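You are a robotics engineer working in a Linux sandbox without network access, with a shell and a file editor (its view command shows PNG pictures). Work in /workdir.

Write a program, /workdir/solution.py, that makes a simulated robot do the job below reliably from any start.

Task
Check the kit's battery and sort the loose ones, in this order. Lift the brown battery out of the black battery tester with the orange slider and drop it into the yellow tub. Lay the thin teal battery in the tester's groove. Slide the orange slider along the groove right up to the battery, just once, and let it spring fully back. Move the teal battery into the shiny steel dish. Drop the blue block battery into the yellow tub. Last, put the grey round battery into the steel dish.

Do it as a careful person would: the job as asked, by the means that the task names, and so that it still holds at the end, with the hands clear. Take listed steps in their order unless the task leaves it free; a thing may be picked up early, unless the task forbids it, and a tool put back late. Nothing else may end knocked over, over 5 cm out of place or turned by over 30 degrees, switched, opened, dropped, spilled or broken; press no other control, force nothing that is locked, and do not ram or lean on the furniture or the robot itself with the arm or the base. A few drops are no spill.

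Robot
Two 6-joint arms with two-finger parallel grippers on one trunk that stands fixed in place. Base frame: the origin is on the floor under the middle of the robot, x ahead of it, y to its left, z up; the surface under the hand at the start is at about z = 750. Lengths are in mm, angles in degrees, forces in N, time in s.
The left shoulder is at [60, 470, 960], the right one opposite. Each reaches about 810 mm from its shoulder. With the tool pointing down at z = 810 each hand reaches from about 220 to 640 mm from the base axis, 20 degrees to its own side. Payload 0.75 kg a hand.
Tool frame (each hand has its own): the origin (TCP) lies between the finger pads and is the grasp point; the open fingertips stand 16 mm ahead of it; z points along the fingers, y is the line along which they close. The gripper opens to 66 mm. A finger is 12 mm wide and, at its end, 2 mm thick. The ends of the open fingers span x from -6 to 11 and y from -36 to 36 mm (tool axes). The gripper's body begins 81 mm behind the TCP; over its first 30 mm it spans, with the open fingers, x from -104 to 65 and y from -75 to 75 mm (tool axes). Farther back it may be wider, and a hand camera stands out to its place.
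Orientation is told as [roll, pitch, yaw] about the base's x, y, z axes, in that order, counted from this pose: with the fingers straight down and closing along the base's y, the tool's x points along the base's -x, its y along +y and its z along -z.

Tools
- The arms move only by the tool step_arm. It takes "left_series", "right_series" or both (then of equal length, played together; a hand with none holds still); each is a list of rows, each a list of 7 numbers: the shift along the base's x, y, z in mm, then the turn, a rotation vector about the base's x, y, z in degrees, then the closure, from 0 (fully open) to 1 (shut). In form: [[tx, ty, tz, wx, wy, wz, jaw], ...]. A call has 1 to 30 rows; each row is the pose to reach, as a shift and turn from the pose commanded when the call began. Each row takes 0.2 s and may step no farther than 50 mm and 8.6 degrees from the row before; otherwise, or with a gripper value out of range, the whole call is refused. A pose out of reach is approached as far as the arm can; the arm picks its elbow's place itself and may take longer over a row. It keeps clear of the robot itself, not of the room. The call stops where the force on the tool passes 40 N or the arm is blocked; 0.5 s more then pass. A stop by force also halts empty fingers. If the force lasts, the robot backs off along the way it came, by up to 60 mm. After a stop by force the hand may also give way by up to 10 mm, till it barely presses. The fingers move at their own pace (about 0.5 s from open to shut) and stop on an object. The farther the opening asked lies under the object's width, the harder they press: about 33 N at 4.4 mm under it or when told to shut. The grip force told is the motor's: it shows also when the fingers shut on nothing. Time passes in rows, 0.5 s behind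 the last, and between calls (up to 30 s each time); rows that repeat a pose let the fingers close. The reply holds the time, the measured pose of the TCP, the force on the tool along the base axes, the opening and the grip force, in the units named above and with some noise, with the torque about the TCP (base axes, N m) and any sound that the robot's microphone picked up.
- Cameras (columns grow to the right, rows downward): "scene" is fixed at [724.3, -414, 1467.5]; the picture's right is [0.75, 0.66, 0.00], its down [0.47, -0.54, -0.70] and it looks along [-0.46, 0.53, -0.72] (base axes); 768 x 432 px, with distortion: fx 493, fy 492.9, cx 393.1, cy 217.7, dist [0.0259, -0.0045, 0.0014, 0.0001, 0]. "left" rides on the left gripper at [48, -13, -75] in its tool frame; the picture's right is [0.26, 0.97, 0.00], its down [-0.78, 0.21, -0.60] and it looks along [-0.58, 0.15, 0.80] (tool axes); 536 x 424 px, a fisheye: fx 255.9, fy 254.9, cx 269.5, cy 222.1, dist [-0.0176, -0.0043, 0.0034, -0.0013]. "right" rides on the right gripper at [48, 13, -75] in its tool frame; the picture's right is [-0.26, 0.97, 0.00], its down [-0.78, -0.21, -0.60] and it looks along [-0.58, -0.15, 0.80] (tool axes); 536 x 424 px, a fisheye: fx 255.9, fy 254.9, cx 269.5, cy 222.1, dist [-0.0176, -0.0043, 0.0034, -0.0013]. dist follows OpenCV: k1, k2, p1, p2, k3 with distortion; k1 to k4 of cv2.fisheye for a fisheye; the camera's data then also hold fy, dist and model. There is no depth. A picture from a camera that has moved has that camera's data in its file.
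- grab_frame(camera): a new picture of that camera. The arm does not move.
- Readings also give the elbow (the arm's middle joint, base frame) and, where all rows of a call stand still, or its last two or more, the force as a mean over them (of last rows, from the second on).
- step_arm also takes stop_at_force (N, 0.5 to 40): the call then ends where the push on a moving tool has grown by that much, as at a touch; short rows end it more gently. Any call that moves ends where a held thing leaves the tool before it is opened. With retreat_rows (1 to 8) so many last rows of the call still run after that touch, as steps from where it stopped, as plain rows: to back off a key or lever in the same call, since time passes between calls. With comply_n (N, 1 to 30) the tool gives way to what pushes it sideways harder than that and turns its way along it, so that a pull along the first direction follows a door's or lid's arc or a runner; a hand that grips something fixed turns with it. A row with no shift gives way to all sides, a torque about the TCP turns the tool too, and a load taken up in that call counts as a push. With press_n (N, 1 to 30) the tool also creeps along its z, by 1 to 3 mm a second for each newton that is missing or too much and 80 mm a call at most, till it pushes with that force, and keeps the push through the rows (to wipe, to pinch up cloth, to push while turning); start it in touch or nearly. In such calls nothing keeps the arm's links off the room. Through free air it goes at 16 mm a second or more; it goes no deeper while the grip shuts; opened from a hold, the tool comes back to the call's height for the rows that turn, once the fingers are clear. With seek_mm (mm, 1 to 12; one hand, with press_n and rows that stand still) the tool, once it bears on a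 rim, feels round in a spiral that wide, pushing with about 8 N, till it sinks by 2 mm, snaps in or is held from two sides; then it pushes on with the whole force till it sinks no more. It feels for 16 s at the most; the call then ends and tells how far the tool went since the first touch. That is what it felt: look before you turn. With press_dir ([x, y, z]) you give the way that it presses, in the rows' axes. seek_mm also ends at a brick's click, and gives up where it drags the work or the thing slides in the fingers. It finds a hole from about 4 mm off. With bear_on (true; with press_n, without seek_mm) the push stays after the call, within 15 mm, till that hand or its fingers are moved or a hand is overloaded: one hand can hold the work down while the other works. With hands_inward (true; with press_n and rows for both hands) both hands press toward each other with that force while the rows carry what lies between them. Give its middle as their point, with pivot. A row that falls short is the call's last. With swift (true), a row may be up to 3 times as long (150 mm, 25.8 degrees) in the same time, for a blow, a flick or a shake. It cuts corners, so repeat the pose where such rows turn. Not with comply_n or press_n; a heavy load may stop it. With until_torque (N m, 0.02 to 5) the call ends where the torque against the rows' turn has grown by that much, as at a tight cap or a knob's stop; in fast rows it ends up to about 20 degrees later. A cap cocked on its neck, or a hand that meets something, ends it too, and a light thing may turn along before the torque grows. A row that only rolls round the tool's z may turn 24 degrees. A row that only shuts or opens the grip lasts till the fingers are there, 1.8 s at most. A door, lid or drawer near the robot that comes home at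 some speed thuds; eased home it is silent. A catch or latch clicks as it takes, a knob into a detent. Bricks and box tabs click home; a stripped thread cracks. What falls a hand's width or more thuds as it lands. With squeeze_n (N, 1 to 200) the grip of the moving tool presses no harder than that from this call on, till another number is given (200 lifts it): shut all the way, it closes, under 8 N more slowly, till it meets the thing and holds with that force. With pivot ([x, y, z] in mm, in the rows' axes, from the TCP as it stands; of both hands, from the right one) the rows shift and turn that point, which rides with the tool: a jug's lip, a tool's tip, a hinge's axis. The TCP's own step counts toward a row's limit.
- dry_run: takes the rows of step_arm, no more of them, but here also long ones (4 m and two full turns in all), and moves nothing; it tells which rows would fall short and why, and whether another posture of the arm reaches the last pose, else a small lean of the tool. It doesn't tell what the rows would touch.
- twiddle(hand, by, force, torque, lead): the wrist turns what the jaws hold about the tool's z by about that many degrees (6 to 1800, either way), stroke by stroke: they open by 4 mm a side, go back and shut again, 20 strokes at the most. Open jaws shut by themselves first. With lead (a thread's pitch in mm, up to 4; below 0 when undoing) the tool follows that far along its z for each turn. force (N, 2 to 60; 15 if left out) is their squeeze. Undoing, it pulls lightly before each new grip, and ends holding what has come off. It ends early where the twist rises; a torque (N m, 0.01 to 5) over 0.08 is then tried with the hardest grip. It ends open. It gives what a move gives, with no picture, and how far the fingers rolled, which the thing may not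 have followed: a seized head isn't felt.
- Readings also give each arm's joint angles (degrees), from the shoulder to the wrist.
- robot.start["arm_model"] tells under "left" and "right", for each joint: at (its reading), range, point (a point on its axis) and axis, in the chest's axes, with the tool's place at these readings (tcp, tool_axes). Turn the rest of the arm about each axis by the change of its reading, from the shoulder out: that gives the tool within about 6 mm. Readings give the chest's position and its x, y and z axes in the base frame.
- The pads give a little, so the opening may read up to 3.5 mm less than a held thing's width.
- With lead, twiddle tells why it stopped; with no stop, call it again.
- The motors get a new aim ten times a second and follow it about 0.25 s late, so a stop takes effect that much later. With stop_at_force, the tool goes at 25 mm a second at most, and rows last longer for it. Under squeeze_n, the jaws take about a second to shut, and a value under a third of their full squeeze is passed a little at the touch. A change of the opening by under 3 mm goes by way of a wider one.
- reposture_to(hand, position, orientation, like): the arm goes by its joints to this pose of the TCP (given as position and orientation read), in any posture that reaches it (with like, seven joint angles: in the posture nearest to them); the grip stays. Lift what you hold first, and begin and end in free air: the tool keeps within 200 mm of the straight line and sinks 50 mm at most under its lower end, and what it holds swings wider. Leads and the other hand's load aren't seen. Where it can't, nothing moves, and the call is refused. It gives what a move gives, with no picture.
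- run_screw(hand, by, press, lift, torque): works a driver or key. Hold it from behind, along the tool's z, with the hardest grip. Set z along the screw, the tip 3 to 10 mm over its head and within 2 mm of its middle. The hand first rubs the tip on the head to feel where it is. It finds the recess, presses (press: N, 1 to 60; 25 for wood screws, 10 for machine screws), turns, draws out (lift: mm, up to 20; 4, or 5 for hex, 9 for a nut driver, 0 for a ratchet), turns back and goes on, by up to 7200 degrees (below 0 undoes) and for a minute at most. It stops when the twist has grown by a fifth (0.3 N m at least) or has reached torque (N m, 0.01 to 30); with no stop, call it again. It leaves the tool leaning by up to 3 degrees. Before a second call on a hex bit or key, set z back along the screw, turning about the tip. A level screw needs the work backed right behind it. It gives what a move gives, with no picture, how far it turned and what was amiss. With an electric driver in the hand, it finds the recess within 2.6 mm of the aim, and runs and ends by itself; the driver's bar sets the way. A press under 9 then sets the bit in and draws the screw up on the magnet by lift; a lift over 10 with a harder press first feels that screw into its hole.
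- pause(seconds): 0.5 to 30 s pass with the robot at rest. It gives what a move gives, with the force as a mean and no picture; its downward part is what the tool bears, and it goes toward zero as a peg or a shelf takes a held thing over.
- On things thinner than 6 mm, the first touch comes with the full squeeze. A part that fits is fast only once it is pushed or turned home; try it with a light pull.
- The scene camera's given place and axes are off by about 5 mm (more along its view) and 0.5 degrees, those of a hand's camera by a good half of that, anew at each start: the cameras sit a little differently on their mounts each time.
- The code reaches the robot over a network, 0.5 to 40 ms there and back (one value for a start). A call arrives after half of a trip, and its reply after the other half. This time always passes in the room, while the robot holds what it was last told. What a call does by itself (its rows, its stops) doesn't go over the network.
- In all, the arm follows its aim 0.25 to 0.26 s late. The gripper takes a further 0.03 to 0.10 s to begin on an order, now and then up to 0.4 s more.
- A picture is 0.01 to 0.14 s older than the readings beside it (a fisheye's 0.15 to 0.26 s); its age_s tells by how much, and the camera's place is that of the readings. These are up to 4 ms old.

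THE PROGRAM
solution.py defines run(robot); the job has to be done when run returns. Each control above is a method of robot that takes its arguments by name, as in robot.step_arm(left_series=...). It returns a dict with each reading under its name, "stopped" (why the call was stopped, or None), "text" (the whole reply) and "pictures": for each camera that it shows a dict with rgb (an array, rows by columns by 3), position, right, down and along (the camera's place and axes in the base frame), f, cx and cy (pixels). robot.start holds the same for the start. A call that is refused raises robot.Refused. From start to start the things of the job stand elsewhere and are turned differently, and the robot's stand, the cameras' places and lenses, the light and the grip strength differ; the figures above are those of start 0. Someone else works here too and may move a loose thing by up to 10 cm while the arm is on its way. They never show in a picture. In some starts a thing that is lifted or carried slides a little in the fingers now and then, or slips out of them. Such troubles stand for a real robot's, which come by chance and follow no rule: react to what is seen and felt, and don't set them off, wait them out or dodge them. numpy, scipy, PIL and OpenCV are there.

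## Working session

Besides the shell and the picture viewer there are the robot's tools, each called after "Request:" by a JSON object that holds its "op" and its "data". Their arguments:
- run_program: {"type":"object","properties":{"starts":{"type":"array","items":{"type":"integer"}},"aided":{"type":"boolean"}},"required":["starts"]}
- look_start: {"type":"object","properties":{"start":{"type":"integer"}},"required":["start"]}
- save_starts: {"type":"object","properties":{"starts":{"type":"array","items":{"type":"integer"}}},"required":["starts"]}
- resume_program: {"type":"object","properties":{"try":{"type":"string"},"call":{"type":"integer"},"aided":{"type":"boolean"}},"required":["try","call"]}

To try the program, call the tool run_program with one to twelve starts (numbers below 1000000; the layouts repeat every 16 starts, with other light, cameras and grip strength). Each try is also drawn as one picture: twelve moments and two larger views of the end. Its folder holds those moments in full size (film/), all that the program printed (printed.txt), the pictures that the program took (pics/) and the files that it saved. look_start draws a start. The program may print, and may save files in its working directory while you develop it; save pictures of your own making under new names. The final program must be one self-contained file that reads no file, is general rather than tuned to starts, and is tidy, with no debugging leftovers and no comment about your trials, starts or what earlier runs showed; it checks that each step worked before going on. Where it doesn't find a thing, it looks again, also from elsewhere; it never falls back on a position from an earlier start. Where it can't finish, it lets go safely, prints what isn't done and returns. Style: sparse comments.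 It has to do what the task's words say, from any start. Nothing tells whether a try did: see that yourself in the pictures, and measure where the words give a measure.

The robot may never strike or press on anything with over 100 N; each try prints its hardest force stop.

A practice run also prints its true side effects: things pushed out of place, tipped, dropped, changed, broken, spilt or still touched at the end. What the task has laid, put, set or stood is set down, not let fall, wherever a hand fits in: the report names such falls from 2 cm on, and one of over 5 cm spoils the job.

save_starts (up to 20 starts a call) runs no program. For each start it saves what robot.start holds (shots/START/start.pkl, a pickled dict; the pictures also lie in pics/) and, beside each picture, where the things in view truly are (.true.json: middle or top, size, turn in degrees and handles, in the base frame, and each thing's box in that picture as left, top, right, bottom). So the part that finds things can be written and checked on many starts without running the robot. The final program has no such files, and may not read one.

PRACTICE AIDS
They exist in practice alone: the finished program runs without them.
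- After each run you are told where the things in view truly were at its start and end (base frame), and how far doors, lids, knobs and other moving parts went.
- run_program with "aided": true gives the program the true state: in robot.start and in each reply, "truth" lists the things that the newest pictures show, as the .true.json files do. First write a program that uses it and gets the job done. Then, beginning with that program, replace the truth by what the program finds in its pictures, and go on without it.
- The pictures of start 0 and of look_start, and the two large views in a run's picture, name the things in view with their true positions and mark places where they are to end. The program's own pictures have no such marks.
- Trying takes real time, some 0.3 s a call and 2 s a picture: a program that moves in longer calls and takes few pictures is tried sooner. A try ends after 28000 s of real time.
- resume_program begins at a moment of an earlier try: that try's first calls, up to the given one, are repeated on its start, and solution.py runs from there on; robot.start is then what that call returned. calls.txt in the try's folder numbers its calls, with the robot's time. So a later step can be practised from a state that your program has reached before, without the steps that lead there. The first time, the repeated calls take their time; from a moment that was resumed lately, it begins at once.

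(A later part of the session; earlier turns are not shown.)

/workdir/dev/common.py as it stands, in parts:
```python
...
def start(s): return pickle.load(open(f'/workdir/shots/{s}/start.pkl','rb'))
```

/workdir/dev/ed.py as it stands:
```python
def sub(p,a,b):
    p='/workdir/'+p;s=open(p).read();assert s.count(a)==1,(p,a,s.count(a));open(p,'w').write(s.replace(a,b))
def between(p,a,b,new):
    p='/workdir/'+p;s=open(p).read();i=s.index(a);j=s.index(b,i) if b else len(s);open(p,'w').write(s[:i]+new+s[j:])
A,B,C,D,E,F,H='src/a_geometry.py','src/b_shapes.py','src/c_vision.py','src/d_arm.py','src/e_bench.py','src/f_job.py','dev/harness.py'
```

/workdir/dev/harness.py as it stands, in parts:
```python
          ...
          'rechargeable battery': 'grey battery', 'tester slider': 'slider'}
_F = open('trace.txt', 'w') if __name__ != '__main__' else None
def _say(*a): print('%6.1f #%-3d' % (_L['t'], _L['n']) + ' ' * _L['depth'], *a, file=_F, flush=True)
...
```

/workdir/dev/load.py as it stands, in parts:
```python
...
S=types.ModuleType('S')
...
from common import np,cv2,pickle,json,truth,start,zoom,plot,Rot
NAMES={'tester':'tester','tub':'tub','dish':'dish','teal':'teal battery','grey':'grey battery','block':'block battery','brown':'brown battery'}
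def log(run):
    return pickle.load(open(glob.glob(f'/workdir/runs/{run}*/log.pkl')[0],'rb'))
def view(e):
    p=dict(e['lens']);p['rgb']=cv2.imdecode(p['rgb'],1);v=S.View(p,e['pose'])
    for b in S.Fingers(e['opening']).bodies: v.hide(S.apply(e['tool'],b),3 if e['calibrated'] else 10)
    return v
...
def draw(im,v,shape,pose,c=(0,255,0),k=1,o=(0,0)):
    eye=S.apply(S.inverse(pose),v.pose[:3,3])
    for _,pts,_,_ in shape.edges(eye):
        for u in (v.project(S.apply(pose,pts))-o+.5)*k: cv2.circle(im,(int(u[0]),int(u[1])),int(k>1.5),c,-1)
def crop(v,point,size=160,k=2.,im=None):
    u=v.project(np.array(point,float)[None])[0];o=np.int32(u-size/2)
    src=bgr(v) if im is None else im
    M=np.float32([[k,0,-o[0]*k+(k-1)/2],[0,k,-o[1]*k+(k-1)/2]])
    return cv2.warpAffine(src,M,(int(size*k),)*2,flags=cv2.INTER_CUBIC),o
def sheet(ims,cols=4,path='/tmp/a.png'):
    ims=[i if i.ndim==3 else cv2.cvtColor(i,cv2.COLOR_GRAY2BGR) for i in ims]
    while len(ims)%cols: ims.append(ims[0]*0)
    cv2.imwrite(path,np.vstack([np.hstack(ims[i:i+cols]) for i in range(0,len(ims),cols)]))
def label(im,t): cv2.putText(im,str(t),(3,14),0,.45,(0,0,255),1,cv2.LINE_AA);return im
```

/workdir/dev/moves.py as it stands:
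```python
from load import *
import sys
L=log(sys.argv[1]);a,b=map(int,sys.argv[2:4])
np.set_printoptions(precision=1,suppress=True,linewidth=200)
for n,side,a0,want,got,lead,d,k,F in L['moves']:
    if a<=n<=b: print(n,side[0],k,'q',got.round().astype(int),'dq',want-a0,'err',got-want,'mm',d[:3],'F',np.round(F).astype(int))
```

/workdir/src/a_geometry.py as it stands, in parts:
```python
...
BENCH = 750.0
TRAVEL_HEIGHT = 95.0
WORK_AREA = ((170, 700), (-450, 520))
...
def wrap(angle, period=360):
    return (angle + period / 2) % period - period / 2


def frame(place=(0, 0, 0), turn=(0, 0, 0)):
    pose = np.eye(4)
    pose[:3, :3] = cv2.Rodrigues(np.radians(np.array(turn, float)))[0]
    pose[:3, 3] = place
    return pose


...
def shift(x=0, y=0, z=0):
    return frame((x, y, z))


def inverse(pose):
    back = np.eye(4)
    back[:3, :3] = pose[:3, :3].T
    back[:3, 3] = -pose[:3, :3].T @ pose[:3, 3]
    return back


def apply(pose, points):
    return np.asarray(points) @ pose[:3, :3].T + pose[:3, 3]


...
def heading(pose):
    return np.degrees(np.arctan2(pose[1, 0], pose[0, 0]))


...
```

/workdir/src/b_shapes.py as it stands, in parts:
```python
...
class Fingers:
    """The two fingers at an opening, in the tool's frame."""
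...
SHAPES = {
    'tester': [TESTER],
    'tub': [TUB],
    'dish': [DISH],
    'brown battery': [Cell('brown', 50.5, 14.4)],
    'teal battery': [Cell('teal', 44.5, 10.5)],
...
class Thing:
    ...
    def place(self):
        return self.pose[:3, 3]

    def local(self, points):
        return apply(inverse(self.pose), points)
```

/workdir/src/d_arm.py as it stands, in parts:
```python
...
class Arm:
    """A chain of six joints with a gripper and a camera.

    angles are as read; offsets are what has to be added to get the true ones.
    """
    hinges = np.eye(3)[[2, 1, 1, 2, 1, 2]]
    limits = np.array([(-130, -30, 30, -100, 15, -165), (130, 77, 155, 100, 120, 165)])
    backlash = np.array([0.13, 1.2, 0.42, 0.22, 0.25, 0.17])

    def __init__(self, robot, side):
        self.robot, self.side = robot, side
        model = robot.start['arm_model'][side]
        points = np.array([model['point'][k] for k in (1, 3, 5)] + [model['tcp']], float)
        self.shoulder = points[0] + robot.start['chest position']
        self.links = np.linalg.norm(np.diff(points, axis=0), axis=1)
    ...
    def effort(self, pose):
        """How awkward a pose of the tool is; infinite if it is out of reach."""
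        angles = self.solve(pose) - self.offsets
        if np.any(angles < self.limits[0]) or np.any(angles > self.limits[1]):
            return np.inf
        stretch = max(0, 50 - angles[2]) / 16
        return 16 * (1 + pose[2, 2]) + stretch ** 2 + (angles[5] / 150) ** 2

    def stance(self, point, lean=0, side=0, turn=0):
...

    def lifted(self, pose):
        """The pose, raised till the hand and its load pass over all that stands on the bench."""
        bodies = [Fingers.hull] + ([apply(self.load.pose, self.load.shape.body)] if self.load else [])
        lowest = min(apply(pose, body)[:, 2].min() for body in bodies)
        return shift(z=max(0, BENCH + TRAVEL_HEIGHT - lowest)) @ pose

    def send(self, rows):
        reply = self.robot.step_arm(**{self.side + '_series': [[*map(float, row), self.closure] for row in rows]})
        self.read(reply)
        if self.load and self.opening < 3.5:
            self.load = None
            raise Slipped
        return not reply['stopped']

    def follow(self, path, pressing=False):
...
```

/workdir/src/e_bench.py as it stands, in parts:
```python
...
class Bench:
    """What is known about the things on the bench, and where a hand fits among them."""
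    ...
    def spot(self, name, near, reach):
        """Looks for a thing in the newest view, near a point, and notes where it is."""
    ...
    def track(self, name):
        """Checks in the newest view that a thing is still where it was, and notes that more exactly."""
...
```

Request:
{"op": "run_program", "data": {"starts": [4,5,6,8], "aided": true}}

```text
start 4: the program ran to its end; ended at 370 s after 224 calls; force stops 0; side effects: none; picture: runs/012_start4/film.png
truly, at the start (base frame, mm): double-a battery middle [420.0, 11.0, 771.0], turned -90.0 degrees; spent battery tub middle [395.0, -180.0, 785.0], turned -90.0 degrees; triple-a battery middle [599.0, 74.0, 755.0], turned -90.0 degrees; tester groove top [420.0, 11.0, 764.0], turned -90.0 degrees; tester slider middle [420.0, -22.0, 773.0], slid to -0.0 (shut 0.0, open 14.0); steel parts dish middle [517.0, -61.0, 758.0], turned 81.0 degrees; block battery middle [350.0, 93.0, 774.0], turned -9.0 degrees; rechargeable battery middle [410.0, 202.0, 757.0], turned -105.0 degrees; double-a battery middle [375.0, -180.0, 760.0], turned -82.0 degrees; triple-a battery middle [398.0, -183.0, 758.0], turned -99.0 degrees; triple-a battery middle [418.0, -174.0, 758.0], turned -86.0 degrees; battery tester middle [410.0, 10.0, 764.0], turned -90.0 degrees; drilled plywood offcut middle [515.0, -262.0, 754.0], turned -8.0 degrees; red holder lead middle [526.0, 136.0, 751.0]; black holder lead middle [555.0, 114.0, 751.0]; test jig middle [645.0, -195.0, 764.0], turned -94.0 degrees
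truly, at the end (base frame, mm): spent battery tub middle [395.0, -179.0, 785.0], turned -90.0 degrees; triple-a battery middle [512.0, -77.0, 757.0], turned 170.0 degrees; tester groove top [427.0, 15.0, 764.0], turned -89.0 degrees; tester slider middle [428.0, -18.0, 773.0], slid to -0.0 (shut 0.0, open 14.0); steel parts dish middle [522.0, -63.0, 758.0], turned 81.0 degrees; block battery middle [383.0, -165.0, 761.0], turned -6.0 degrees; rechargeable battery middle [528.0, -40.0, 759.0], turned -159.0 degrees; microfibre cloth middle [342.0, -582.0, 753.0], its own corners [[239.0, -475.0, 753.0], [233.0, -679.0, 753.0], [439.0, -686.0, 753.0], [445.0, -481.0, 754.0]], 100% lying open; dynamo crank middle [507.0, 637.0, 818.0], turned to 0.0 degrees (shut 0.0, open 360.0); sponge middle [530.0, -510.0, 766.0]; hand dynamo middle [510.0, 670.0, 773.0], turned -95.0 degrees; double-a battery middle [361.0, -181.0, 760.0], turned -88.0 degrees; propeller middle [639.0, 521.0, 810.0], turned -82.0 degrees; drilled plywood offcut middle [515.0, -262.0, 754.0], turned -8.0 degrees; triple-a battery middle [402.0, -182.0, 758.0], turned -99.0 degrees; triple-a battery middle [426.0, -171.0, 758.0], turned -84.0 degrees
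truly, parts that move: tester slider slides from 0 (shut) to 14 (open) mm: -0 at the start, -0 to 12.5 on the way, -0 at the end; dynamo crank turns from 0 (shut) to 360 (open) degrees: 0 at the start, 0 to 0 on the way, 0 at the end; connector lever seven turns from 0 (shut) to 16 (open) degrees: -0 at the start, -0 to -0 on the way, -0 at the end; connector lever five turns from 0 (shut) to 16 (open) degrees: -0 at the start, -0 to -0 on the way, -0 at the end; connector lever eight turns from 0 (shut) to 16 (open) degrees: -0 at the start, -0 to -0 on the way, -0 at the end; connector lever six turns from 0 (shut) to 16 (open) degrees: -0 at the start, -0 to -0 on the way, -0 at the end; holder second spring slides from 0 (shut) to 9 (open) mm: -0 at the start, -0 to -0 on the way, -0 at the end; sprung jaw slides from 0 (shut) to 3 (open) mm: -0 at the start, -0 to -0 on the way, -0 at the end

start 5: the program ran to its end; ended at 302 s after 181 calls; force stops 0; side effects: none; picture: runs/012_start5/film.png
truly, at the start (base frame, mm): double-a battery middle [370.0, 61.0, 771.0], turned -90.0 degrees; spent battery tub middle [345.0, -130.0, 785.0], turned -90.0 degrees; triple-a battery middle [549.0, 124.0, 755.0], turned -90.0 degrees; tester groove top [370.0, 61.0, 764.0], turned -90.0 degrees; tester slider middle [370.0, 28.0, 773.0], slid to -0.0 (shut 0.0, open 14.0); steel parts dish middle [475.0, -81.0, 758.0], turned 24.0 degrees; block battery middle [307.0, 145.0, 774.0], turned -27.0 degrees; rechargeable battery middle [357.0, 194.0, 757.0], turned 170.0 degrees; double-a battery middle [325.0, -130.0, 760.0], turned -82.0 degrees; triple-a battery middle [368.0, -124.0, 758.0], turned -86.0 degrees; triple-a battery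 middle [348.0, -133.0, 758.0], turned -99.0 degrees; battery tester middle [360.0, 60.0, 764.0], turned -90.0 degrees; drilled plywood offcut middle [465.0, -212.0, 754.0], turned -8.0 degrees; red holder lead middle [476.0, 186.0, 751.0]; black holder lead middle [505.0, 164.0, 751.0]; test jig middle [595.0, -145.0, 764.0], turned -94.0 degrees
truly, at the end (base frame, mm): double-a battery middle [324.0, -120.0, 760.0], turned -90.0 degrees; spent battery tub middle [345.0, -130.0, 785.0], turned -90.0 degrees; triple-a battery middle [498.0, -82.0, 757.0], turned -126.0 degrees; tester groove top [374.0, 67.0, 764.0], turned -91.0 degrees; tester slider middle [374.0, 34.0, 773.0], slid to -0.0 (shut 0.0, open 14.0); steel parts dish middle [476.0, -81.0, 758.0], turned 24.0 degrees; block battery middle [353.0, -133.0, 770.0], turned -90.0 degrees; rechargeable battery middle [335.0, 268.0, 757.0], turned -82.0 degrees; microfibre cloth middle [292.0, -532.0, 753.0], its own corners [[189.0, -425.0, 753.0], [183.0, -629.0, 753.0], [389.0, -636.0, 753.0], [395.0, -431.0, 754.0]], 100% lying open; sponge middle [480.0, -460.0, 766.0]; dynamo crank middle [457.0, 687.0, 818.0], turned to 0.0 degrees (shut 0.0, open 360.0); red motor lead middle [501.0, 291.0, 751.0]; black motor lead middle [501.0, 285.0, 751.0]; propeller middle [589.0, 571.0, 810.0], turned -82.0 degrees; round motor shaft middle [546.0, 283.0, 767.0], turned to -0.0 degrees (shut 0.0, open 360.0); large pulley middle [515.0, 256.0, 751.0], turned -103.0 degrees
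truly, parts that move: tester slider slides from 0 (shut) to 14 (open) mm: -0 at the start, -0 to 12.5 on the way, -0 at the end; dynamo crank turns from 0 (shut) to 360 (open) degrees: 0 at the start, 0 to 0 on the way, 0 at the end; sprung jaw slides from 0 (shut) to 3 (open) mm: -0 at the start, -0 to -0 on the way, -0 at the end; connector lever seven turns from 0 (shut) to 16 (open) degrees: -0 at the start, -0 to -0 on the way, -0 at the end; connector lever eight turns from 0 (shut) to 16 (open) degrees: -0 at the start, -0 to -0 on the way, -0 at the end; fan switch turns from -14 (shut) to 14 (open) degrees: -14 at the start, -14 to -14 on the way, -14 at the end; connector lever five turns from 0 (shut) to 16 (open) degrees: -0 at the start, -0 to -0 on the way, -0 at the end; holder second spring slides from 0 (shut) to 9 (open) mm: -0 at the start, -0 to -0 on the way, -0 at the end
Stopped: the left arm is blocked. Not done: put the grey battery into the dish.

start 6: the program ran to its end; ended at 281 s after 172 calls; force stops 0; side effects: spent tub was pushed out of place; picture: runs/012_start6/film.png
truly, at the start (base frame, mm): double-a battery middle [370.0, 61.0, 771.0], turned -90.0 degrees; spent battery tub middle [345.0, -130.0, 785.0], turned -90.0 degrees; triple-a battery middle [549.0, 124.0, 755.0], turned -90.0 degrees; tester groove top [370.0, 61.0, 764.0], turned -90.0 degrees; tester slider middle [370.0, 28.0, 773.0], slid to -0.0 (shut 0.0, open 14.0); steel parts dish middle [470.0, -17.0, 758.0], turned -8.0 degrees; block battery middle [299.0, 151.0, 774.0], turned -64.0 degrees; rechargeable battery middle [370.0, 206.0, 757.0], turned -127.0 degrees; double-a battery middle [325.0, -130.0, 760.0], turned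 -82.0 degrees; triple-a battery middle [348.0, -133.0, 758.0], turned -99.0 degrees; triple-a battery middle [368.0, -124.0, 758.0], turned -86.0 degrees; drilled plywood offcut middle [465.0, -212.0, 754.0], turned -8.0 degrees; battery tester middle [360.0, 60.0, 764.0], turned -90.0 degrees; red holder lead middle [476.0, 186.0, 751.0]; black motor lead middle [501.0, 285.0, 751.0]; red motor lead middle [501.0, 291.0, 751.0]
truly, at the end (base frame, mm): double-a battery middle [329.0, -183.0, 760.0], turned -107.0 degrees; spent battery tub middle [336.0, -200.0, 785.0], turned -105.0 degrees; triple-a battery middle [449.0, -4.0, 757.0], turned -97.0 degrees; tester groove top [380.0, 65.0, 764.0], turned -91.0 degrees; tester slider middle [380.0, 32.0, 773.0], slid to -0.0 (shut 0.0, open 14.0); steel parts dish middle [468.0, -20.0, 758.0], turned -8.0 degrees; block battery middle [326.0, -224.0, 761.0], turned -111.0 degrees; rechargeable battery middle [494.0, -19.0, 759.0], turned -68.0 degrees; microfibre cloth middle [292.0, -532.0, 753.0], its own corners [[189.0, -425.0, 753.0], [183.0, -629.0, 753.0], [389.0, -636.0, 753.0], [395.0, -431.0, 754.0]], 100% lying open; sponge middle [480.0, -460.0, 766.0]; dynamo crank middle [457.0, 687.0, 818.0], turned to 0.0 degrees (shut 0.0, open 360.0); propeller middle [590.0, 571.0, 810.0], turned -82.0 degrees; triple-a battery middle [361.0, -205.0, 758.0], turned -98.0 degrees; double-a battery middle [303.0, -189.0, 760.0], turned -105.0 degrees; red motor lead middle [501.0, 291.0, 751.0]; triple-a battery middle [374.0, -197.0, 758.0], turned -100.0 degrees
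truly, parts that move: tester slider slides from 0 (shut) to 14 (open) mm: -0 at the start, -0 to 12.5 on the way, -0 at the end; dynamo crank turns from 0 (shut) to 360 (open) degrees: 0 at the start, 0 to 0 on the way, 0 at the end; sprung jaw slides from 0 (shut) to 3 (open) mm: -0 at the start, -0 to -0 on the way, -0 at the end; connector lever seven turns from 0 (shut) to 16 (open) degrees: -0 at the start, -0 to -0 on the way, -0 at the end; connector lever five turns from 0 (shut) to 16 (open) degrees: -0 at the start, -0 to -0 on the way, -0 at the end; fan switch turns from -14 (shut) to 14 (open) degrees: -14 at the start, -14 to -14 on the way, -14 at the end; connector lever eight turns from 0 (shut) to 16 (open) degrees: -0 at the start, -0 to -0 on the way, -0 at the end; supply voltage dial turns from 0 (shut) to 150 (open) degrees: 0 at the start, 0 to 0 on the way, 0 at the end

start 8: the program ran to its end; ended at 262 s after 167 calls; force stops 1, the hardest at 40 N; side effects: none; picture: runs/012_start8/film.png
truly, at the start (base frame, mm): double-a battery middle [420.0, 111.0, 771.0], turned -90.0 degrees; spent battery tub middle [395.0, -80.0, 785.0], turned -90.0 degrees; triple-a battery middle [599.0, 174.0, 755.0], turned -90.0 degrees; tester groove top [420.0, 111.0, 764.0], turned -90.0 degrees; tester slider middle [420.0, 78.0, 773.0], slid to -0.0 (shut 0.0, open 14.0); steel parts dish middle [587.0, 49.0, 758.0], turned -153.0 degrees; block battery middle [307.0, 224.0, 774.0], turned 73.0 degrees; rechargeable battery middle [406.0, 366.0, 757.0], turned 12.0 degrees; double-a battery middle [375.0, -80.0, 760.0], turned -82.0 degrees; triple-a battery middle [398.0, -83.0, 758.0], turned -99.0 degrees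; triple-a battery middle [418.0, -74.0, 758.0], turned -86.0 degrees; battery tester middle [410.0, 110.0, 764.0], turned -90.0 degrees; drilled plywood offcut middle [515.0, -162.0, 754.0], turned -8.0 degrees; black motor lead middle [551.0, 335.0, 751.0]; red motor lead middle [552.0, 341.0, 751.0]; red holder lead middle [526.0, 236.0, 751.0]
truly, at the end (base frame, mm): double-a battery middle [411.0, -51.0, 765.0], turned -14.0 degrees; spent battery tub middle [395.0, -80.0, 785.0], turned -90.0 degrees; triple-a battery middle [563.0, 45.0, 757.0], turned -62.0 degrees; tester groove top [431.0, 111.0, 764.0], turned -92.0 degrees; tester slider middle [430.0, 78.0, 773.0], slid to -0.0 (shut 0.0, open 14.0); steel parts dish middle [586.0, 46.0, 758.0], turned -153.0 degrees; block battery middle [379.0, -77.0, 766.0], turned 161.0 degrees; rechargeable battery middle [601.0, 65.0, 759.0], turned -62.0 degrees; microfibre cloth middle [342.0, -482.0, 753.0], its own corners [[239.0, -375.0, 753.0], [233.0, -579.0, 753.0], [439.0, -586.0, 753.0], [445.0, -381.0, 754.0]], 100% lying open; sponge middle [530.0, -410.0, 766.0]; red motor lead middle [552.0, 341.0, 751.0]; black motor lead middle [551.0, 335.0, 751.0]; large pulley middle [565.0, 306.0, 751.0], turned -103.0 degrees; drive belt middle [570.0, 306.0, 751.0]; red holder lead middle [526.0, 236.0, 751.0]; small pulley middle [581.0, 301.0, 752.0], turned -103.0 degrees
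truly, parts that move: tester slider slides from 0 (shut) to 14 (open) mm: -0 at the start, -0 to 12.5 on the way, -0 at the end; sprung jaw slides from 0 (shut) to 3 (open) mm: -0 at the start, -0 to -0 on the way, -0 at the end; connector lever five turns from 0 (shut) to 16 (open) degrees: -0 at the start, -0 to -0 on the way, -0 at the end; connector lever eight turns from 0 (shut) to 16 (open) degrees: -0 at the start, -0 to -0 on the way, -0 at the end; connector lever seven turns from 0 (shut) to 16 (open) degrees: -0 at the start, -0 to -0 on the way, -0 at the end; connector lever six turns from 0 (shut) to 16 (open) degrees: -0 at the start, -0 to -0 on the way, -0 at the end; connector lever three turns from 0 (shut) to 16 (open) degrees: -0 at the start, -0 to -0 on the way, -0 at the end; connector lever one turns from 0 (shut) to 16 (open) degrees: -0 at the start, -0 to -0 on the way, -0 at the end
```

```bash
cd /workdir && echo == 5; grep -v check_load runs/012_start5/trace.txt | tail -16 | cut -c1-200;  python3 dev/moves.py 012_start5 160 190; echo == 6; python3 - <<'E'
import sys; sys.path.insert(0,'/workdir/dev')
from load import *
for run,name in (('012_start6','spent battery tub'),('012_start5','rechargeable battery')):
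  last=None
  for e in log(run)['views']:
    for t in e['truth']:
        if t['name']==name and t['centre']!=last: last=t['centre']; print(run,e['n'],last,t['yaw'])
E
grep -E "STOP" runs/012_start8/trace.txt | cut -c1-100; grep -B6 -A3 STOP runs/012_start8/trace.txt | cut -c1-150
```

```text
== 5
 259.7 #154     plan_pick grey battery = (left <[354.2 194.5 767.8] [-11. -28.  -5.]>)  [0.9s]
 259.7 #154     hover grey battery = <[354.2 194.5 767.8] [-11. -28.  -5.]>  [2.0s]
 271.8 #165     close_in grey battery = None  [0.2s]
 271.8 #165  < pick = False  
 271.8 #165  > pick grey battery dish
 271.8 #165     plan_pick grey battery = (left <[326.6 272.8 767.8] [-83.  -4. -28.]>)  [1.1s]
 278.5 #168     plan_pick grey battery = (left <[326.6 272.8 767.8] [-83.  -4. -28.]>)  [1.1s]
 278.5 #168     hover grey battery = <[326.6 272.8 767.8] [-83.  -4. -28.]>  [2.3s]
 284.1 #172     close_in grey battery = <[326.6 272.8 767.8] [-83.  -4. -28.]>  [0.0s]
 287.4 #174     touch_down <[326.6 272.8 767.8] [-83.  -4. -28.]> = 7.68 [ 9.  -1.3  7.7 -1.  -1.4  0.4] [0.0s]
 291.1 #176  < pick = False  
 291.1 #176  > pick grey battery dish
 291.1 #176     plan_pick grey battery = (left <[328.  262.7 765.4] [-83.   4.  28.]>)  [0.9s]
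 297.1 #179 > withdraw
 301.6 #181 < withdraw = None  
 301.6 #181 end
160 l 10 q [ -39   22  126  133    2 -130] dq [  17.5    2.5    1.  -196.6   25.1  247.4] err [ -17.6   -2.6   -0.8  202.8  -25.8 -253.6] mm [ 10.6 -45.9  17. ] F [10 -7 -6]
162 l 10 q [ -39   22  126  135    1 -133] dq [  17.    -2.8    1.8 -197.6   25.7  247.9] err [ -16.9    2.5   -1.6  200.3  -26.5 -250.4] mm [  7.5 -45.2  -6.2] F [10 -8 -7]
163 l 10 q [ -39   21  126  141    1 -138] dq [  17.5    2.8    0.6 -205.5   26.6  256.1] err [ -17.6   -2.9   -0.5  211.   -27.  -261.4] mm [  5.8 -44.6  16.4] F [ 8 -9 -7]
165 l 4 q [-39  10 125 -11  17  13] dq [  -0.    -8.8   -2.  -150.    15.5  149.9] err [ 0.2 -2.5  0.7 -1.4  0.7  0.9] mm [-2.2  1.3 11.4] F [ -1   2 -11]
166 l 18 q [-23   9 128 -53  30 104] dq [ 15.7  -1.1   3.2 -41.5  12.3  90.8] err [ 0.5 -0.  -0.4 -0.3  1.2  0.5] mm [ 0.8 -0.6  2.4] F [10 -5 -4]
170 l 5 q [-22  20 128 -64  27 117] dq [  0.7  10.3  -0.  -12.4  -2.6  13.5] err [-0.1  1.  -0.2  0.6 -0.3 -0.8] mm [-0.7  1.2 -5.4] F [-10   5   5]
171 l 3 q [-21  25 127 -71  28 124] dq [ 0.7  4.3 -0.8 -5.8  0.4  6.5] err [-0.   0.1  0.1 -0.5  0.2  0.6] mm [-1.2 -0.6 -0.6] F [-10   4   6]
173 l 3 q [-21  28 126 -74  28 127] dq [ 0.5  4.1 -1.1 -2.9  0.   3.3] err [ 0.  -0.3  0.2 -0.2 -0.2  0. ] mm [-0.   0.4  1.2] F [-11   3   5]
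174 l 6 q [-20  31 124 -76  29 131] dq [ 0.3  3.8 -1.2 -2.1  0.5  2.6] err [ 0.6 -1.1 -0.6 -0.4  0.4  0.5] mm [ 9.  -1.3  8.3] F [-12   8  20]
175 l 6 q [-20  25 124 -67  31 120] dq [  0.   -5.1  -0.    9.8   1.9 -10.9] err [-0.3 -0.5 -0.1 -0.6  0.2  0.8] mm [ 0.3 -3.4  3.6] F [ 4 -1 -9]
176 l 5 q [-20  15 121 -49  38  99] dq [  0.  -11.   -2.2  18.1   7.5 -21. ] err [-0.   0.4 -0.4  0.4 -0.1 -0.4] mm [ 2.2 -0.1 -0.9] F [ -2  -1 -10]
177 l 16 q [-38  23 104  -5  66  49] dq [-27.9  15.4 -25.   68.5  37.4 -78.4] err [ 10.7  -7.3   7.9 -25.   -9.6  28.5] mm [-28.6   0.8  -4.7] F [-10   9   0]
178 l 12 q [-38  23 104  -5  67  48] dq [-10.7   7.3  -7.9  25.    9.6 -28.5] err [ 10.4  -7.5   7.4 -24.7  -8.3  27.7] mm [-30.    0.3  -1.1] F [-12   8  -1]
179 l 20 q [-38  23 103  -5  68  48] dq [-10.4   7.5  -7.4  24.7   8.3 -27.7] err [ 10.3  -7.2   6.5 -24.7  -7.2  27.1] mm [-29.2  -0.5   1. ] F [-11   8  -1]
180 l 10 q [-10  -1 105  -5  81  17] dq [ 39.7 -33.4   2.6   2.3  19.  -46. ] err [-12.    9.7  -0.7  -2.5  -6.5  15.8] mm [ 26.4 -65.3 -40.6] F [11 -1  0]
181 l 7 q [ -1  -8 106  -5  85   7] dq [ 12.   -9.7   0.7   2.5   6.5 -15.8] err [-2.8  2.4  0.1 -2.5 -2.1  5.4] mm [  8.6 -21.  -10.6] F [14 -1  4]
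== 6
012_start6 3 [345.0, -130.0, 785.0] -90.0
012_start6 136 [337.0, -199.0, 785.0] -105.0
012_start6 144 [336.0, -200.0, 785.0] -105.0
012_start5 3 [357.0, 194.0, 757.0] 170.0
012_start5 158 [327.0, 270.0, 757.0] -82.0
 182.9 #118   STOPPED stopped in row 1 (left hand): the force on the tool passed its limit at 40 N (
 167.3 #107     check_load = None [ 2.1 -0.1 19.1] 17 [0.0s]
 167.3 #107     check_load = None [ 2.  -0.1 19.4] 17 [0.0s]
 170.5 #109     check_load = None [ 2.2  0.1 19.5] 18 [0.0s]
 170.5 #109     hover dish = <[559.8  50.6 775.7] [-68. -17. -12.]>  [0.4s]
 173.4 #112     close_in dish = <[559.8  50.6 775.7] [-68. -17. -12.]>  [0.1s]
 176.9 #114     touch_down <[559.8  50.6 775.7] [-68. -17. -12.]> = 0.02 [ 0.4  0.1  0.  -0.2  0.1 -0. ] [0.0s]
 182.9 #118   STOPPED stopped in row 1 (left hand): the force on the tool passed its limit at 40 N (the readings are from after the stop); the command
 182.9 #119  < put = True  
 182.9 #119  > is_done teal battery dish
 182.9 #119  < is_done = True  
```

```bash
cd /workdir && python3 dev/moves.py 012_start5 150 159; echo; python3 dev/moves.py 012_start6 128 146; grep -v check_load runs/012_start6/trace.txt | awk -F'#' '{split($2,a," "); if (a[1]>=128 && a[1]<=146) print}' | cut -c1-150; echo; python3 dev/moves.py 012_start8 112 121; sed -n '115,119p' runs/012_start8/calls.txt
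```

```text
151 l 11 q [-44  30  88  -2  63   2] dq [ 18.7 -29.9  47.6   0.2  12.2  -0. ] err [-0.1 -1.6 -0.1  0.3  0.3  0.1] mm [ 1.5 -1.3 12.4] F [ 11 -12  -4]
153 l 20 q [-55  21 116  62  33 -99] dq [ -10.1   -8.9   28.3   65.2  -30.2 -101.5] err [-0.7 -0.4 -0.5 -0.9  1.   0.7] mm [-1.6 -3.2  4.3] F [ 7 -9 -5]
156 l 4 q [ -52   29  116   65   28 -102] dq [ 2.6  6.7 -0.4  1.6 -5.2 -2.1] err [ 0.3  1.   0.1  0.4 -0.1 -0.1] mm [-0.1  3.7 -7.1] F [-8  9  5]
157 l 3 q [ -52   31  115   64   27 -102] dq [ 0.6  2.7 -0.9  0.2 -2.2 -0.8] err [-0.3 -0.2  0.  -0.5  0.5  0.4] mm [-0.8  0.1  1.4] F [-8  8  6]
159 l 19 q [ -39   22  126  126    3 -124] dq [  29.8  -12.3   13.2 -129.4    1.   220.2] err [ -16.9    2.9   -1.9  191.4  -25.  -241.7] mm [ 13.9 -46.   -4.9] F [  9 -10  -7]

128 l 3 q [-53  33  99  -1  46   6] dq [ 0.8  3.8 -1.1 -1.8 -1.1  2.3] err [-0.1 -0.1  0.1  0.1 -0.5  0.2] mm [ 0.4 -1.4  0.5] F [-8  8  4]
130 l 6 q [-52  39  97  -4  45   9] dq [ 1.1  5.6 -1.7 -2.9 -0.6  2.7] err [ 0.  -0.1  0.1 -0.   0.  -0.3] mm [-0.6  0.7 -0. ] F [-9  9  5]
132 l 6 q [-51  36  96  -4  49   9] dq [ 0.  -3.3 -0.5  0.   3.8 -0. ] err [ 0.1  0.2 -0.1 -0.1  0.2  0.2] mm [ 0.2  0.5 -0.5] F [ -1   0 -10]
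133 l 6 q [-51  28  92  -4  61  10] dq [ 0.  -7.9 -3.6  0.  11.5 -0.1] err [ 0.1  0.1 -0.2 -0.3  0.2  0.3] mm [ 0.2 -0.7  0.4] F [  0  -2 -10]
135 l 11 q [-64  59  48   2  40  -5] dq [-12.7  29.6 -44.9   5.9 -19.8 -14.3] err [ 0.1  1.2  0.   0.9 -0.5 -0.5] mm [  2.4   1.4 -13. ] F [-11  24   1]
137 l 1 q [-64  59  46   2  42  -5] dq [ 0.  -0.9 -0.9 -0.2  1.8  0.3] err [-0.1  0.6 -0.2  0.1  0.3 -0.1] mm [-0.8  0.2 -5.6] F [ 0  0 -9]
138 l 5 q [-67  63  45   3  19  -6] dq [ -2.4   5.3  -1.4   0.1 -23.8  -1. ] err [-0.  -0.4  0.2  0.2 -0.  -0.3] mm [-0.3 -0.   3.6] F [-9 24  4]
140 l 6 q [-66  68  42  -4  20  -1] dq [ 0.6  5.1 -3.3 -6.4  1.8  4.7] err [-0.1 -0.1  0.5 -0.4 -0.5  0.5] mm [-1.6  0.1 -1. ] F [-13  24   3]
142 l 2 q [-66  67  41  -5  23  -1] dq [ 0.  -2.3 -0.4  0.   2.7 -0. ] err [ 0.1  1.  -1.3 -0.6  0.9  0.4] mm [ 0.8 -1.1 -4.9] F [  0  -2 -10]
145 l 15 q [-39  28  90  -4  61  -2] dq [ 26.6 -36.6  50.1   0.9  36.2  -0.8] err [-0.1 -2.3 -0.7  0.3  1.8 -0.3] mm [ 1.1 -1.  19.9] F [ 12 -12  -4]
146 l 2 q [-39  30  91  -4  59  -1] dq [ 0.1  2.3  0.7 -0.3 -1.8  0.3] err [-0.   0.   0.4 -0.4 -0.4  0.1] mm [-1.7 -0.5 -2. ] F [ 1 -1  6]
 212.0 #129     close_in block battery = <[300.1 148.7 782. ] [-64.   0.  -0.]>  [0.1s]
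 215.3 #131     shut 16.6
 219.2 #133  < pick = True  
 219.2 #133  > put block battery tub
 225.1 #139     hover tub = <[ 335.  -194.2  837.8] [-75. -17. -48.]>  [0.3s]
 230.9 #144  < put = True  
 230.9 #144  > is_done block battery tub
 230.9 #144  < is_done = True  
 230.9 #144 < bring = None  
 230.9 #144 > bring grey battery dish
 230.9 #144  > find grey battery

113 l 3 q [-43  72  34   7  51  27] dq [ 0.3  2.9 -2.6 -1.2  1.1  0.9] err [-0.  -0.1  0.3  0.  -0.4 -0.1] mm [ 0.3 -0.3 -0.3] F [-26  22   3]
114 l 7 q [-42  75  31   6  53  28] dq [ 0.4  3.5 -3.8 -1.6  2.2  1.1] err [ 0.  -0.9  0.9  0.1 -0.4 -0. ] mm [0.4 0.1 5.3] F [-23  20   6]
116 l 6 q [-42  73  30   6  56  28] dq [ 0.  -2.2 -0.4 -0.1  2.7  0.1] err [-0.  -0.2 -0.   0.1 -0.6  0.1] mm [ 2.  -2.1  3.7] F [ 13 -14  -8]
117 l 5 q [-42  71  21   6  67  28] dq [ 0.  -3.6 -6.  -0.2  9.6  0.4] err [-0.   1.4 -2.4  0.   1.7  0.3] mm [ 0.2 -0.5 -2.3] F [-5  3 -9]
120 l 18 q [-50  18 111  11  43  57] dq [ -7.6 -52.6  90.2   5.  -23.5  29.2] err [-0.1  0.4  0.1 -0.1  0.1 -0.1] mm [-1.6  0.9 -2.8] F [ 10 -11  -3]
115 178.2 s step_arm
116 180.2 s step_arm
117 181.9 s step_arm
118 182.9 s step_arm
119 182.9 s grab_frame
```

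```bash
cd /workdir && cat > solution.py <<'E'
def run(robot):
    print(robot.start['text'][:900])
    print(robot.dry_run(left_series=[[30,0,0,0,0,0,0]])['text'][:700])
E
python3 - <<'E'
import sys; sys.path.insert(0,'/workdir/dev')
from load import *
import glob
np.set_printoptions(precision=2,suppress=True,linewidth=200)
rows=[]
for r in sorted(glob.glob('runs/01[12]_*')+glob.glob('runs/009_*')):
    L=pickle.load(open(r+'/log.pkl','rb')); prev={}
    for n,side,a0,want,got,lead,d,k,F in L['moves']:
        if np.abs(want-a0)[1]>12 and np.abs(got-want).max()<4: 
            g=lambda q:(np.sin(np.radians(q[1])),np.sin(np.radians(q[1]+q[2])))
            rows.append((r[5:],n,side,k,a0[1],want[1],a0[2],want[2],(got-want)[1],(got-want)[2],d[2],*(np.array(g(want))-g(a0))))
import collections
for run in sorted(set(r[0] for r in rows)):
  for side in 'left','right':
    R=np.array([r[3:] for r in rows if r[0]==run and r[2]==side]); 
    if len(R)<5: continue
    X=np.c_[R[:,8],np.sign(R[:,2]-R[:,1])]; c=np.linalg.lstsq(X,R[:,5],rcond=None)[0]
    print(run,side,len(R),'coef',c,'res',np.std(R[:,5]-X@c).round(2),'raw',R[:,5].std().round(2),'min z',R[:,7].min().round(1))
R=np.array([r[3:] for r in rows]); R=R[np.argsort(R[:,7])]; print(R[:14])
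E
```

```text
009_start0 left 17 coef [-0.13  1.06] res 0.75 raw 1.24 min z -18.3
009_start0 right 12 coef [0.51 0.62] res 0.33 raw 1.07 min z -17.9
009_start46 left 10 coef [0.18 0.74] res 0.38 raw 0.94 min z -13.4
009_start46 right 5 coef [0.39 0.7 ] res 0.16 raw 1.15 min z -17.8
011_start1 left 14 coef [0.82 0.64] res 0.39 raw 1.16 min z -18.1
011_start1 right 7 coef [ 1.11 -0.04] res 0.42 raw 0.76 min z -11.4
011_start2 left 13 coef [0.86 0.55] res 0.53 raw 1.11 min z -14.9
011_start3 left 15 coef [0.64 0.55] res 0.22 raw 0.99 min z -16.6
011_start3 right 10 coef [0.13 0.6 ] res 0.62 raw 0.88 min z -10.7
012_start4 left 13 coef [1.07 0.23] res 0.41 raw 1.03 min z -19.7
012_start4 right 14 coef [0.18 0.72] res 0.32 raw 0.9 min z -15.6
012_start5 left 15 coef [0.65 0.6 ] res 0.48 raw 1.13 min z -18.2
012_start5 right 12 coef [0.57 0.42] res 0.36 raw 0.89 min z -18.0
012_start6 left 17 coef [0.07 0.84] res 0.52 raw 1.03 min z -15.1
012_start6 right 9 coef [0.22 0.68] res 0.32 raw 0.89 min z -17.0
012_start8 left 14 coef [0.67 0.6 ] res 0.52 raw 1.1 min z -17.5
[[ 19.   -11.14  60.82 102.68  43.92   1.99  -0.74 -19.74   1.07  -0.03]
 [ 17.   -11.04  59.29 102.25  41.19   1.95  -0.27 -18.33   1.05  -0.02]
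 [ 17.   -11.16  53.65 103.22  51.75   1.45   0.49 -18.21   1.    -0.04]
 [ 17.   -11.95  55.73 104.26  48.58   1.56   0.34 -18.05   1.03  -0.03]
 [ 21.   -10.75  58.68 101.91  43.68   0.95   1.45 -18.03   1.04  -0.02]
 [ 21.   -12.84  56.55 106.11  49.23   0.64   1.94 -17.89   1.06  -0.04]
 [ 15.    15.13  58.62 118.72  45.5    1.93  -0.66 -17.81   0.59   0.25]
 [ 17.    -3.58  59.88 127.44  43.49   1.72  -0.21 -17.75   0.93   0.14]
 [ 20.    14.35  60.26 122.72  45.37   2.14  -1.36 -17.52   0.62   0.28]
 [ 18.   -11.49  55.13 106.09  47.03   1.34   0.72 -17.33   1.02  -0.02]
 [ 21.   -12.77  53.95 105.66  54.12   1.21   0.89 -17.19   1.03  -0.05]
 [ 20.   -12.05  54.72 105.5   53.62   0.94   1.37 -16.98   1.03  -0.05]
 [ 14.   -11.42  57.4  102.83  43.52   2.02  -0.53 -16.72   1.04  -0.02]
 [ 17.   -11.41  51.21 106.03  53.79   1.29   0.97 -16.7    0.98  -0.03]]
```

Request:
{"op": "resume_program", "data": {"try": "012_start5", "call": 177}}

```text
start 5: the program ran to its end; ended at 295 s after 1 calls; force stops 0; side effects: none; picture: runs/013_start5/film.png
truly, at the start (base frame, mm): double-a battery middle [370.0, 61.0, 771.0], turned -90.0 degrees; spent battery tub middle [345.0, -130.0, 785.0], turned -90.0 degrees; triple-a battery middle [549.0, 124.0, 755.0], turned -90.0 degrees; tester groove top [370.0, 61.0, 764.0], turned -90.0 degrees; tester slider middle [370.0, 28.0, 773.0], slid to -0.0 (shut 0.0, open 14.0); steel parts dish middle [475.0, -81.0, 758.0], turned 24.0 degrees; block battery middle [307.0, 145.0, 774.0], turned -27.0 degrees; rechargeable battery middle [357.0, 194.0, 757.0], turned 170.0 degrees; double-a battery middle [325.0, -130.0, 760.0], turned -82.0 degrees; triple-a battery middle [368.0,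 -124.0, 758.0], turned -86.0 degrees; triple-a battery middle [348.0, -133.0, 758.0], turned -99.0 degrees; battery tester middle [360.0, 60.0, 764.0], turned -90.0 degrees; drilled plywood offcut middle [465.0, -212.0, 754.0], turned -8.0 degrees; red holder lead middle [476.0, 186.0, 751.0]; black holder lead middle [505.0, 164.0, 751.0]; test jig middle [595.0, -145.0, 764.0], turned -94.0 degrees
truly, at the end (base frame, mm): double-a battery middle [324.0, -120.0, 760.0], turned -90.0 degrees; spent battery tub middle [345.0, -130.0, 785.0], turned -90.0 degrees; triple-a battery middle [498.0, -82.0, 757.0], turned -126.0 degrees; tester groove top [374.0, 67.0, 764.0], turned -91.0 degrees; tester slider middle [374.0, 34.0, 773.0], slid to -0.0 (shut 0.0, open 14.0); steel parts dish middle [476.0, -81.0, 758.0], turned 24.0 degrees; block battery middle [353.0, -133.0, 770.0], turned -90.0 degrees; rechargeable battery middle [335.0, 268.0, 757.0], turned -82.0 degrees; red holder lead middle [476.0, 186.0, 751.0]; battery tester middle [364.0, 66.0, 764.0], turned -91.0 degrees; large pulley middle [515.0, 256.0, 751.0], turned -103.0 degrees; drive belt middle [520.0, 256.0, 751.0]; black holder lead middle [505.0, 164.0, 751.0]; round motor middle [546.0, 283.0, 756.0], turned -90.0 degrees; flat-sided motor middle [558.0, 235.0, 757.0], turned -96.0 degrees; battery holder middle [556.0, 195.0, 757.0], turned -98.0 degrees
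truly, parts that move: tester slider slides from 0 (shut) to 14 (open) mm: -0 at the start, -0 to 12.5 on the way, -0 at the end; dynamo crank turns from 0 (shut) to 360 (open) degrees: 0 at the start, 0 to 0 on the way, 0 at the end; sprung jaw slides from 0 (shut) to 3 (open) mm: -0 at the start, -0 to -0 on the way, -0 at the end; fan switch turns from -14 (shut) to 14 (open) degrees: -14 at the start, -14 to -14 on the way, -14 at the end
time_s: 294.6
left_position: [298.4, 266.4, 866.0]
left_orientation: [-12.7, 5.6, -84.7]
left_ft_force: [-10.2, 8.7, -0.7]
left_wrist_torque: [-0.26, -0.24, 0.06]
left_gripper_width: 22.9
left_grip_force: 0.2
left_joint angles: [37.6, 11.7, 0.0, 115.6, -175.0, -65.9, 130.9]
left_elbow: [153.9, 396.9, 1241.9]
left hand out of reach, approached as far as the arm can: row 10 (row 10: joint 4 at its end (1 is at the shoulder); short by 3.0 mm and 4.0 degrees)
right_position: [298.4, -474.0, 1053.9]
right_orientation: [-1.1, 0.1, 2.2]
right_ft_force: [2.1, 0.8, 0.1]
right_wrist_torque: [0.0, -0.01, 0.02]
right_gripper_width: 65.7
right_grip_force: 0.0
right_joint angles: [0.0, -22.8, 0.0, 114.0, -1.1, 89.0, -2.2]
right_elbow: [-1.1, -470.2, 1260.0]
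left joints allow a turn about the tool's z of: [300.0, -40.0]
chest position: [-0.1, -0.1, 959.8]
chest axes: [[1.0, 0.0, 0.0], [0.0, 1.0, 0.0], 
every row is in reach
```

```bash
cd /workdir && python3 - <<'E'
import sys; sys.path.insert(0,'dev')
from ed import *
sub(A,"TRAVEL_HEIGHT = 95.0","TRAVEL_HEIGHT = 118.0")
between(D,"    def lifted","    def send",'''    def lifted(self, pose):
        """The pose, raised till the hand and its load pass over all that stands on the bench.

        It is drawn in where the elbow would come near to straight.
        """
        bodies = [Fingers.hull] + ([apply(self.load.pose, self.load.shape.body)] if self.load else [])
        lowest = min(apply(pose, body)[:, 2].min() for body in bodies)
        pose = shift(z=max(0, BENCH + TRAVEL_HEIGHT - lowest)) @ pose
        x, y, z = pose[:3, 3] - self.links[2] * pose[:3, 2] - self.shoulder
        reach = np.sqrt(max(1, (0.95 * self.links[:2].sum()) ** 2 - z * z))
        inward = min(0, reach / np.hypot(x, y) - 1)
        return shift(inward * x, inward * y) @ pose

''')
sub(D,'''        stretch = max(0, 50 - angles[2]) / 16
        return 16 * (1 + pose[2, 2]) + stretch ** 2 + (angles[5] / 150) ** 2
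''','''        straight = np.maximum(0, (50, 35) - angles[[2, 4]]) / (16, 10)
        return 16 * (1 + pose[2, 2]) + straight @ straight + (angles[5] / 150) ** 2
''')
sub(D,"limits = np.array([(-130, -30, 30, -100, 15, -165), (130, 77, 155, 100, 120, 165)])","limits = np.array([(-130, -30, 30, -80, 18, -165), (130, 77, 155, 80, 120, 165)])")
E
cat > dev/veval.py <<'E'
"""python3 dev/veval.py NAME [runs glob] : spot/track on logged views against truth"""
from load import *
import sys,time,itertools
np.set_printoptions(precision=1,suppress=True,linewidth=200)
TN={'spent battery tub':'tub','steel parts dish':'dish','block battery':'block battery','rechargeable battery':'grey battery','tester groove':'tester'}
def true_things(e,state):
    for x in e['truth'] or []:
        p=np.array(x.get('centre',x.get('top',(0,0,0))),float); k=TN.get(x['name'])
        if x['name'].endswith('-a battery'):
            if 'tub' in state and np.abs(state['tub'].local(p)[:2]).max()<45: continue
            k='brown battery' if x['name'].startswith('double') else 'teal battery'
        if k is None: continue
        shape=S.SHAPES[k][0]
        if k=='block battery':
            if p[2]<770: shape=S.SHAPES[k][1 if p[2]<761 else 2]
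            else: p[2]-=1
        state[k]=S.Thing(shape,S.frame(p,(0,0,x['yaw']+180*(k=='tester')))); state[k].n=e['n']
    return state
def cases(name,pattern):
    for r in sorted(set(sum((glob.glob('/workdir/runs/'+p) for p in pattern.split(',')),[]))):
        try: L=pickle.load(open(r+'/log.pkl','rb'))
        except FileNotFoundError: continue
        state={}
        for e in L['views']:
            true_things(e,state)
            t=state.get(name)
            if t is None or t.n!=e['n'] or t.place[2]>790 or not e['calibrated']: continue
            if name!='tub' and 'tub' in state and np.abs(state['tub'].local(t.place)[:2]).max()<45: continue
            if e['load'] and e['load'][0]==getattr(t.shape,'colour',0): continue
            c=S.apply(S.inverse(e['pose']),t.place); ang=np.degrees(np.arccos(c[2]/np.linalg.norm(c)))
            if np.linalg.norm(c)<290 and ang<40: yield r.split('/')[-1].replace('_start','s'),e,dict(state),np.linalg.norm(c),ang
def bench(v,state,name):
    b=S.Bench(); b.view=v; b.things={k:S.Thing(t.shape,t.pose.copy()) for k,t in state.items() if k!=name}; return b
def err(t,true):
    d=true.local(t.place); return np.r_[d,S.wrap(S.heading(t.pose)-S.heading(true.pose),true.shape.period)]
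if __name__=='__main__':
    name=NAMES[sys.argv[1]]; rng=np.random.default_rng(0); ims=[]; E=[]; show=int(sys.argv[3]) if len(sys.argv)>3 else 20
    for r,e,state,dist,ang in cases(name,sys.argv[2]):
        v=view(e); true=state[name]; b=bench(v,state,name); t0=time.time()
        ok=b.spot(name,true.place+np.r_[rng.uniform(-50,50,2),0],130); t0=time.time()-t0
        s=b.things.get(name); es=err(s,true) if ok else np.full(4,99.)
        b.things[name]=S.Thing(true.shape,true.pose@S.frame(np.r_[rng.uniform(-4,4,2),0],(0,0,rng.uniform(-4,4))))
        ok2=b.track(name); et=err(b.things[name],true) if ok2 else np.full(4,99.)
        bad=lambda x: np.hypot(*x[:2])>4.5 or abs(x[3])>5
        E.append(np.r_[es,et,s.score if ok else 0,t0])
        if bad(es) or bad(et) or show<0:
            if len(ims)<abs(show):
                print(len(ims),r,e['n'],'d%.0f a%.0f'%(dist,ang),'spot',es,'%.2f'%E[-1][8],'track',et)
                size=int(max(true.shape.size)*255/dist*1.8); k=300/size
                im,o=crop(v,true.place,size,k); im=cv2.resize(im,(300,300))
                if ok: draw(im,v,s.shape,s.pose,(0,255,0),k,o)
                if ok2: draw(im,v,true.shape,b.things[name].pose,(0,0,255),k,o)
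                ims.append(label(im,len(ims)))
    E=np.array(E); 
    for lab,X in (('spot',E[:,:4]),('track',E[:,4:8])):
        good=np.abs(X).max(1)<20; print(lab,'n',len(X),'miss',(X[:,0]==99).sum(),'wrong',((~good)&(X[:,0]!=99)).sum(),'mean',X[good].mean(0),'sd',X[good].std(0),'max',np.abs(X[good]).max(0))
    print('scores',np.percentile(E[E[:,8]>0,8],[0,5,25,50]).round(2).tolist(),'time',E[:,9].mean().round(2))
    if ims: sheet(ims,5)
E
cd dev && python3 veval.py teal '009*,011*,012*'
```

```text
0 009s0 45 d266 a39 spot [99. 99. 99. 99.] 0.00 track [99. 99. 99. 99.]
1 009s0 48 d265 a38 spot [99. 99. 99. 99.] 0.00 track [99. 99. 99. 99.]
2 009s0 61 d262 a39 spot [99. 99. 99. 99.] 0.00 track [99. 99. 99. 99.]
3 009s0 74 d260 a39 spot [99. 99. 99. 99.] 0.00 track [99. 99. 99. 99.]
4 009s0 87 d258 a39 spot [99. 99. 99. 99.] 0.00 track [99. 99. 99. 99.]
5 009s0 161 d167 a28 spot [ 2.   1.4 -2.  -1.7] 0.30 track [99. 99. 99. 99.]
6 009s0 166 d128 a22 spot [ 3.5 -0.2  0.3  0.9] 0.26 track [99. 99. 99. 99.]
7 009s0 222 d181 a33 spot [99. 99. 99. 99.] 0.00 track [99. 99. 99. 99.]
8 009s0 225 d143 a14 spot [99. 99. 99. 99.] 0.00 track [99. 99. 99. 99.]
9 009s0 232 d191 a29 spot [99. 99. 99. 99.] 0.00 track [99. 99. 99. 99.]
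10 011s1 38 d267 a39 spot [99. 99. 99. 99.] 0.00 track [99. 99. 99. 99.]
11 011s1 44 d289 a36 spot [99. 99. 99. 99.] 0.00 track [ 2.  -0.5  0.3  1.8]
12 011s1 80 d171 a27 spot [ 0.5 -0.3  1.3 -0.7] 0.34 track [99. 99. 99. 99.]
13 011s1 98 d170 a31 spot [ 0.4 -0.7  0.3  0.3] 0.35 track [99. 99. 99. 99.]
14 011s1 161 d202 a16 spot [99. 99. 99. 99.] 0.00 track [99. 99. 99. 99.]
15 011s1 164 d139 a16 spot [99. 99. 99. 99.] 0.00 track [99. 99. 99. 99.]
16 011s3 38 d266 a38 spot [99. 99. 99. 99.] 0.00 track [99. 99. 99. 99.]
17 011s3 79 d168 a27 spot [ 0.2 -1.4  0.9 -1.2] 0.31 track [99. 99. 99. 99.]
18 011s3 130 d175 a35 spot [99. 99. 99. 99.] 0.00 track [ 1.6  2.4 -0.8  0.3]
19 011s3 183 d188 a37 spot [ 2.8  3.8 -2.4  0.3] 0.30 track [ 1.7  3.3 -0.7  0.3]
spot n 149 miss 23 wrong 0 mean [ 0.7  0.4 -0.5  0. ] sd [1.4 1.  1.2 1.4] max [ 6.2  3.8  4.2 11.4]
track n 149 miss 29 wrong 0 mean [ 0.6  0.4 -0.4 -0. ] sd [1.4 1.1 1.1 1.2] max [5.6 4.1 4.2 8.3]
scores [0.26, 0.28, 0.34, 0.38] time 0.99
```

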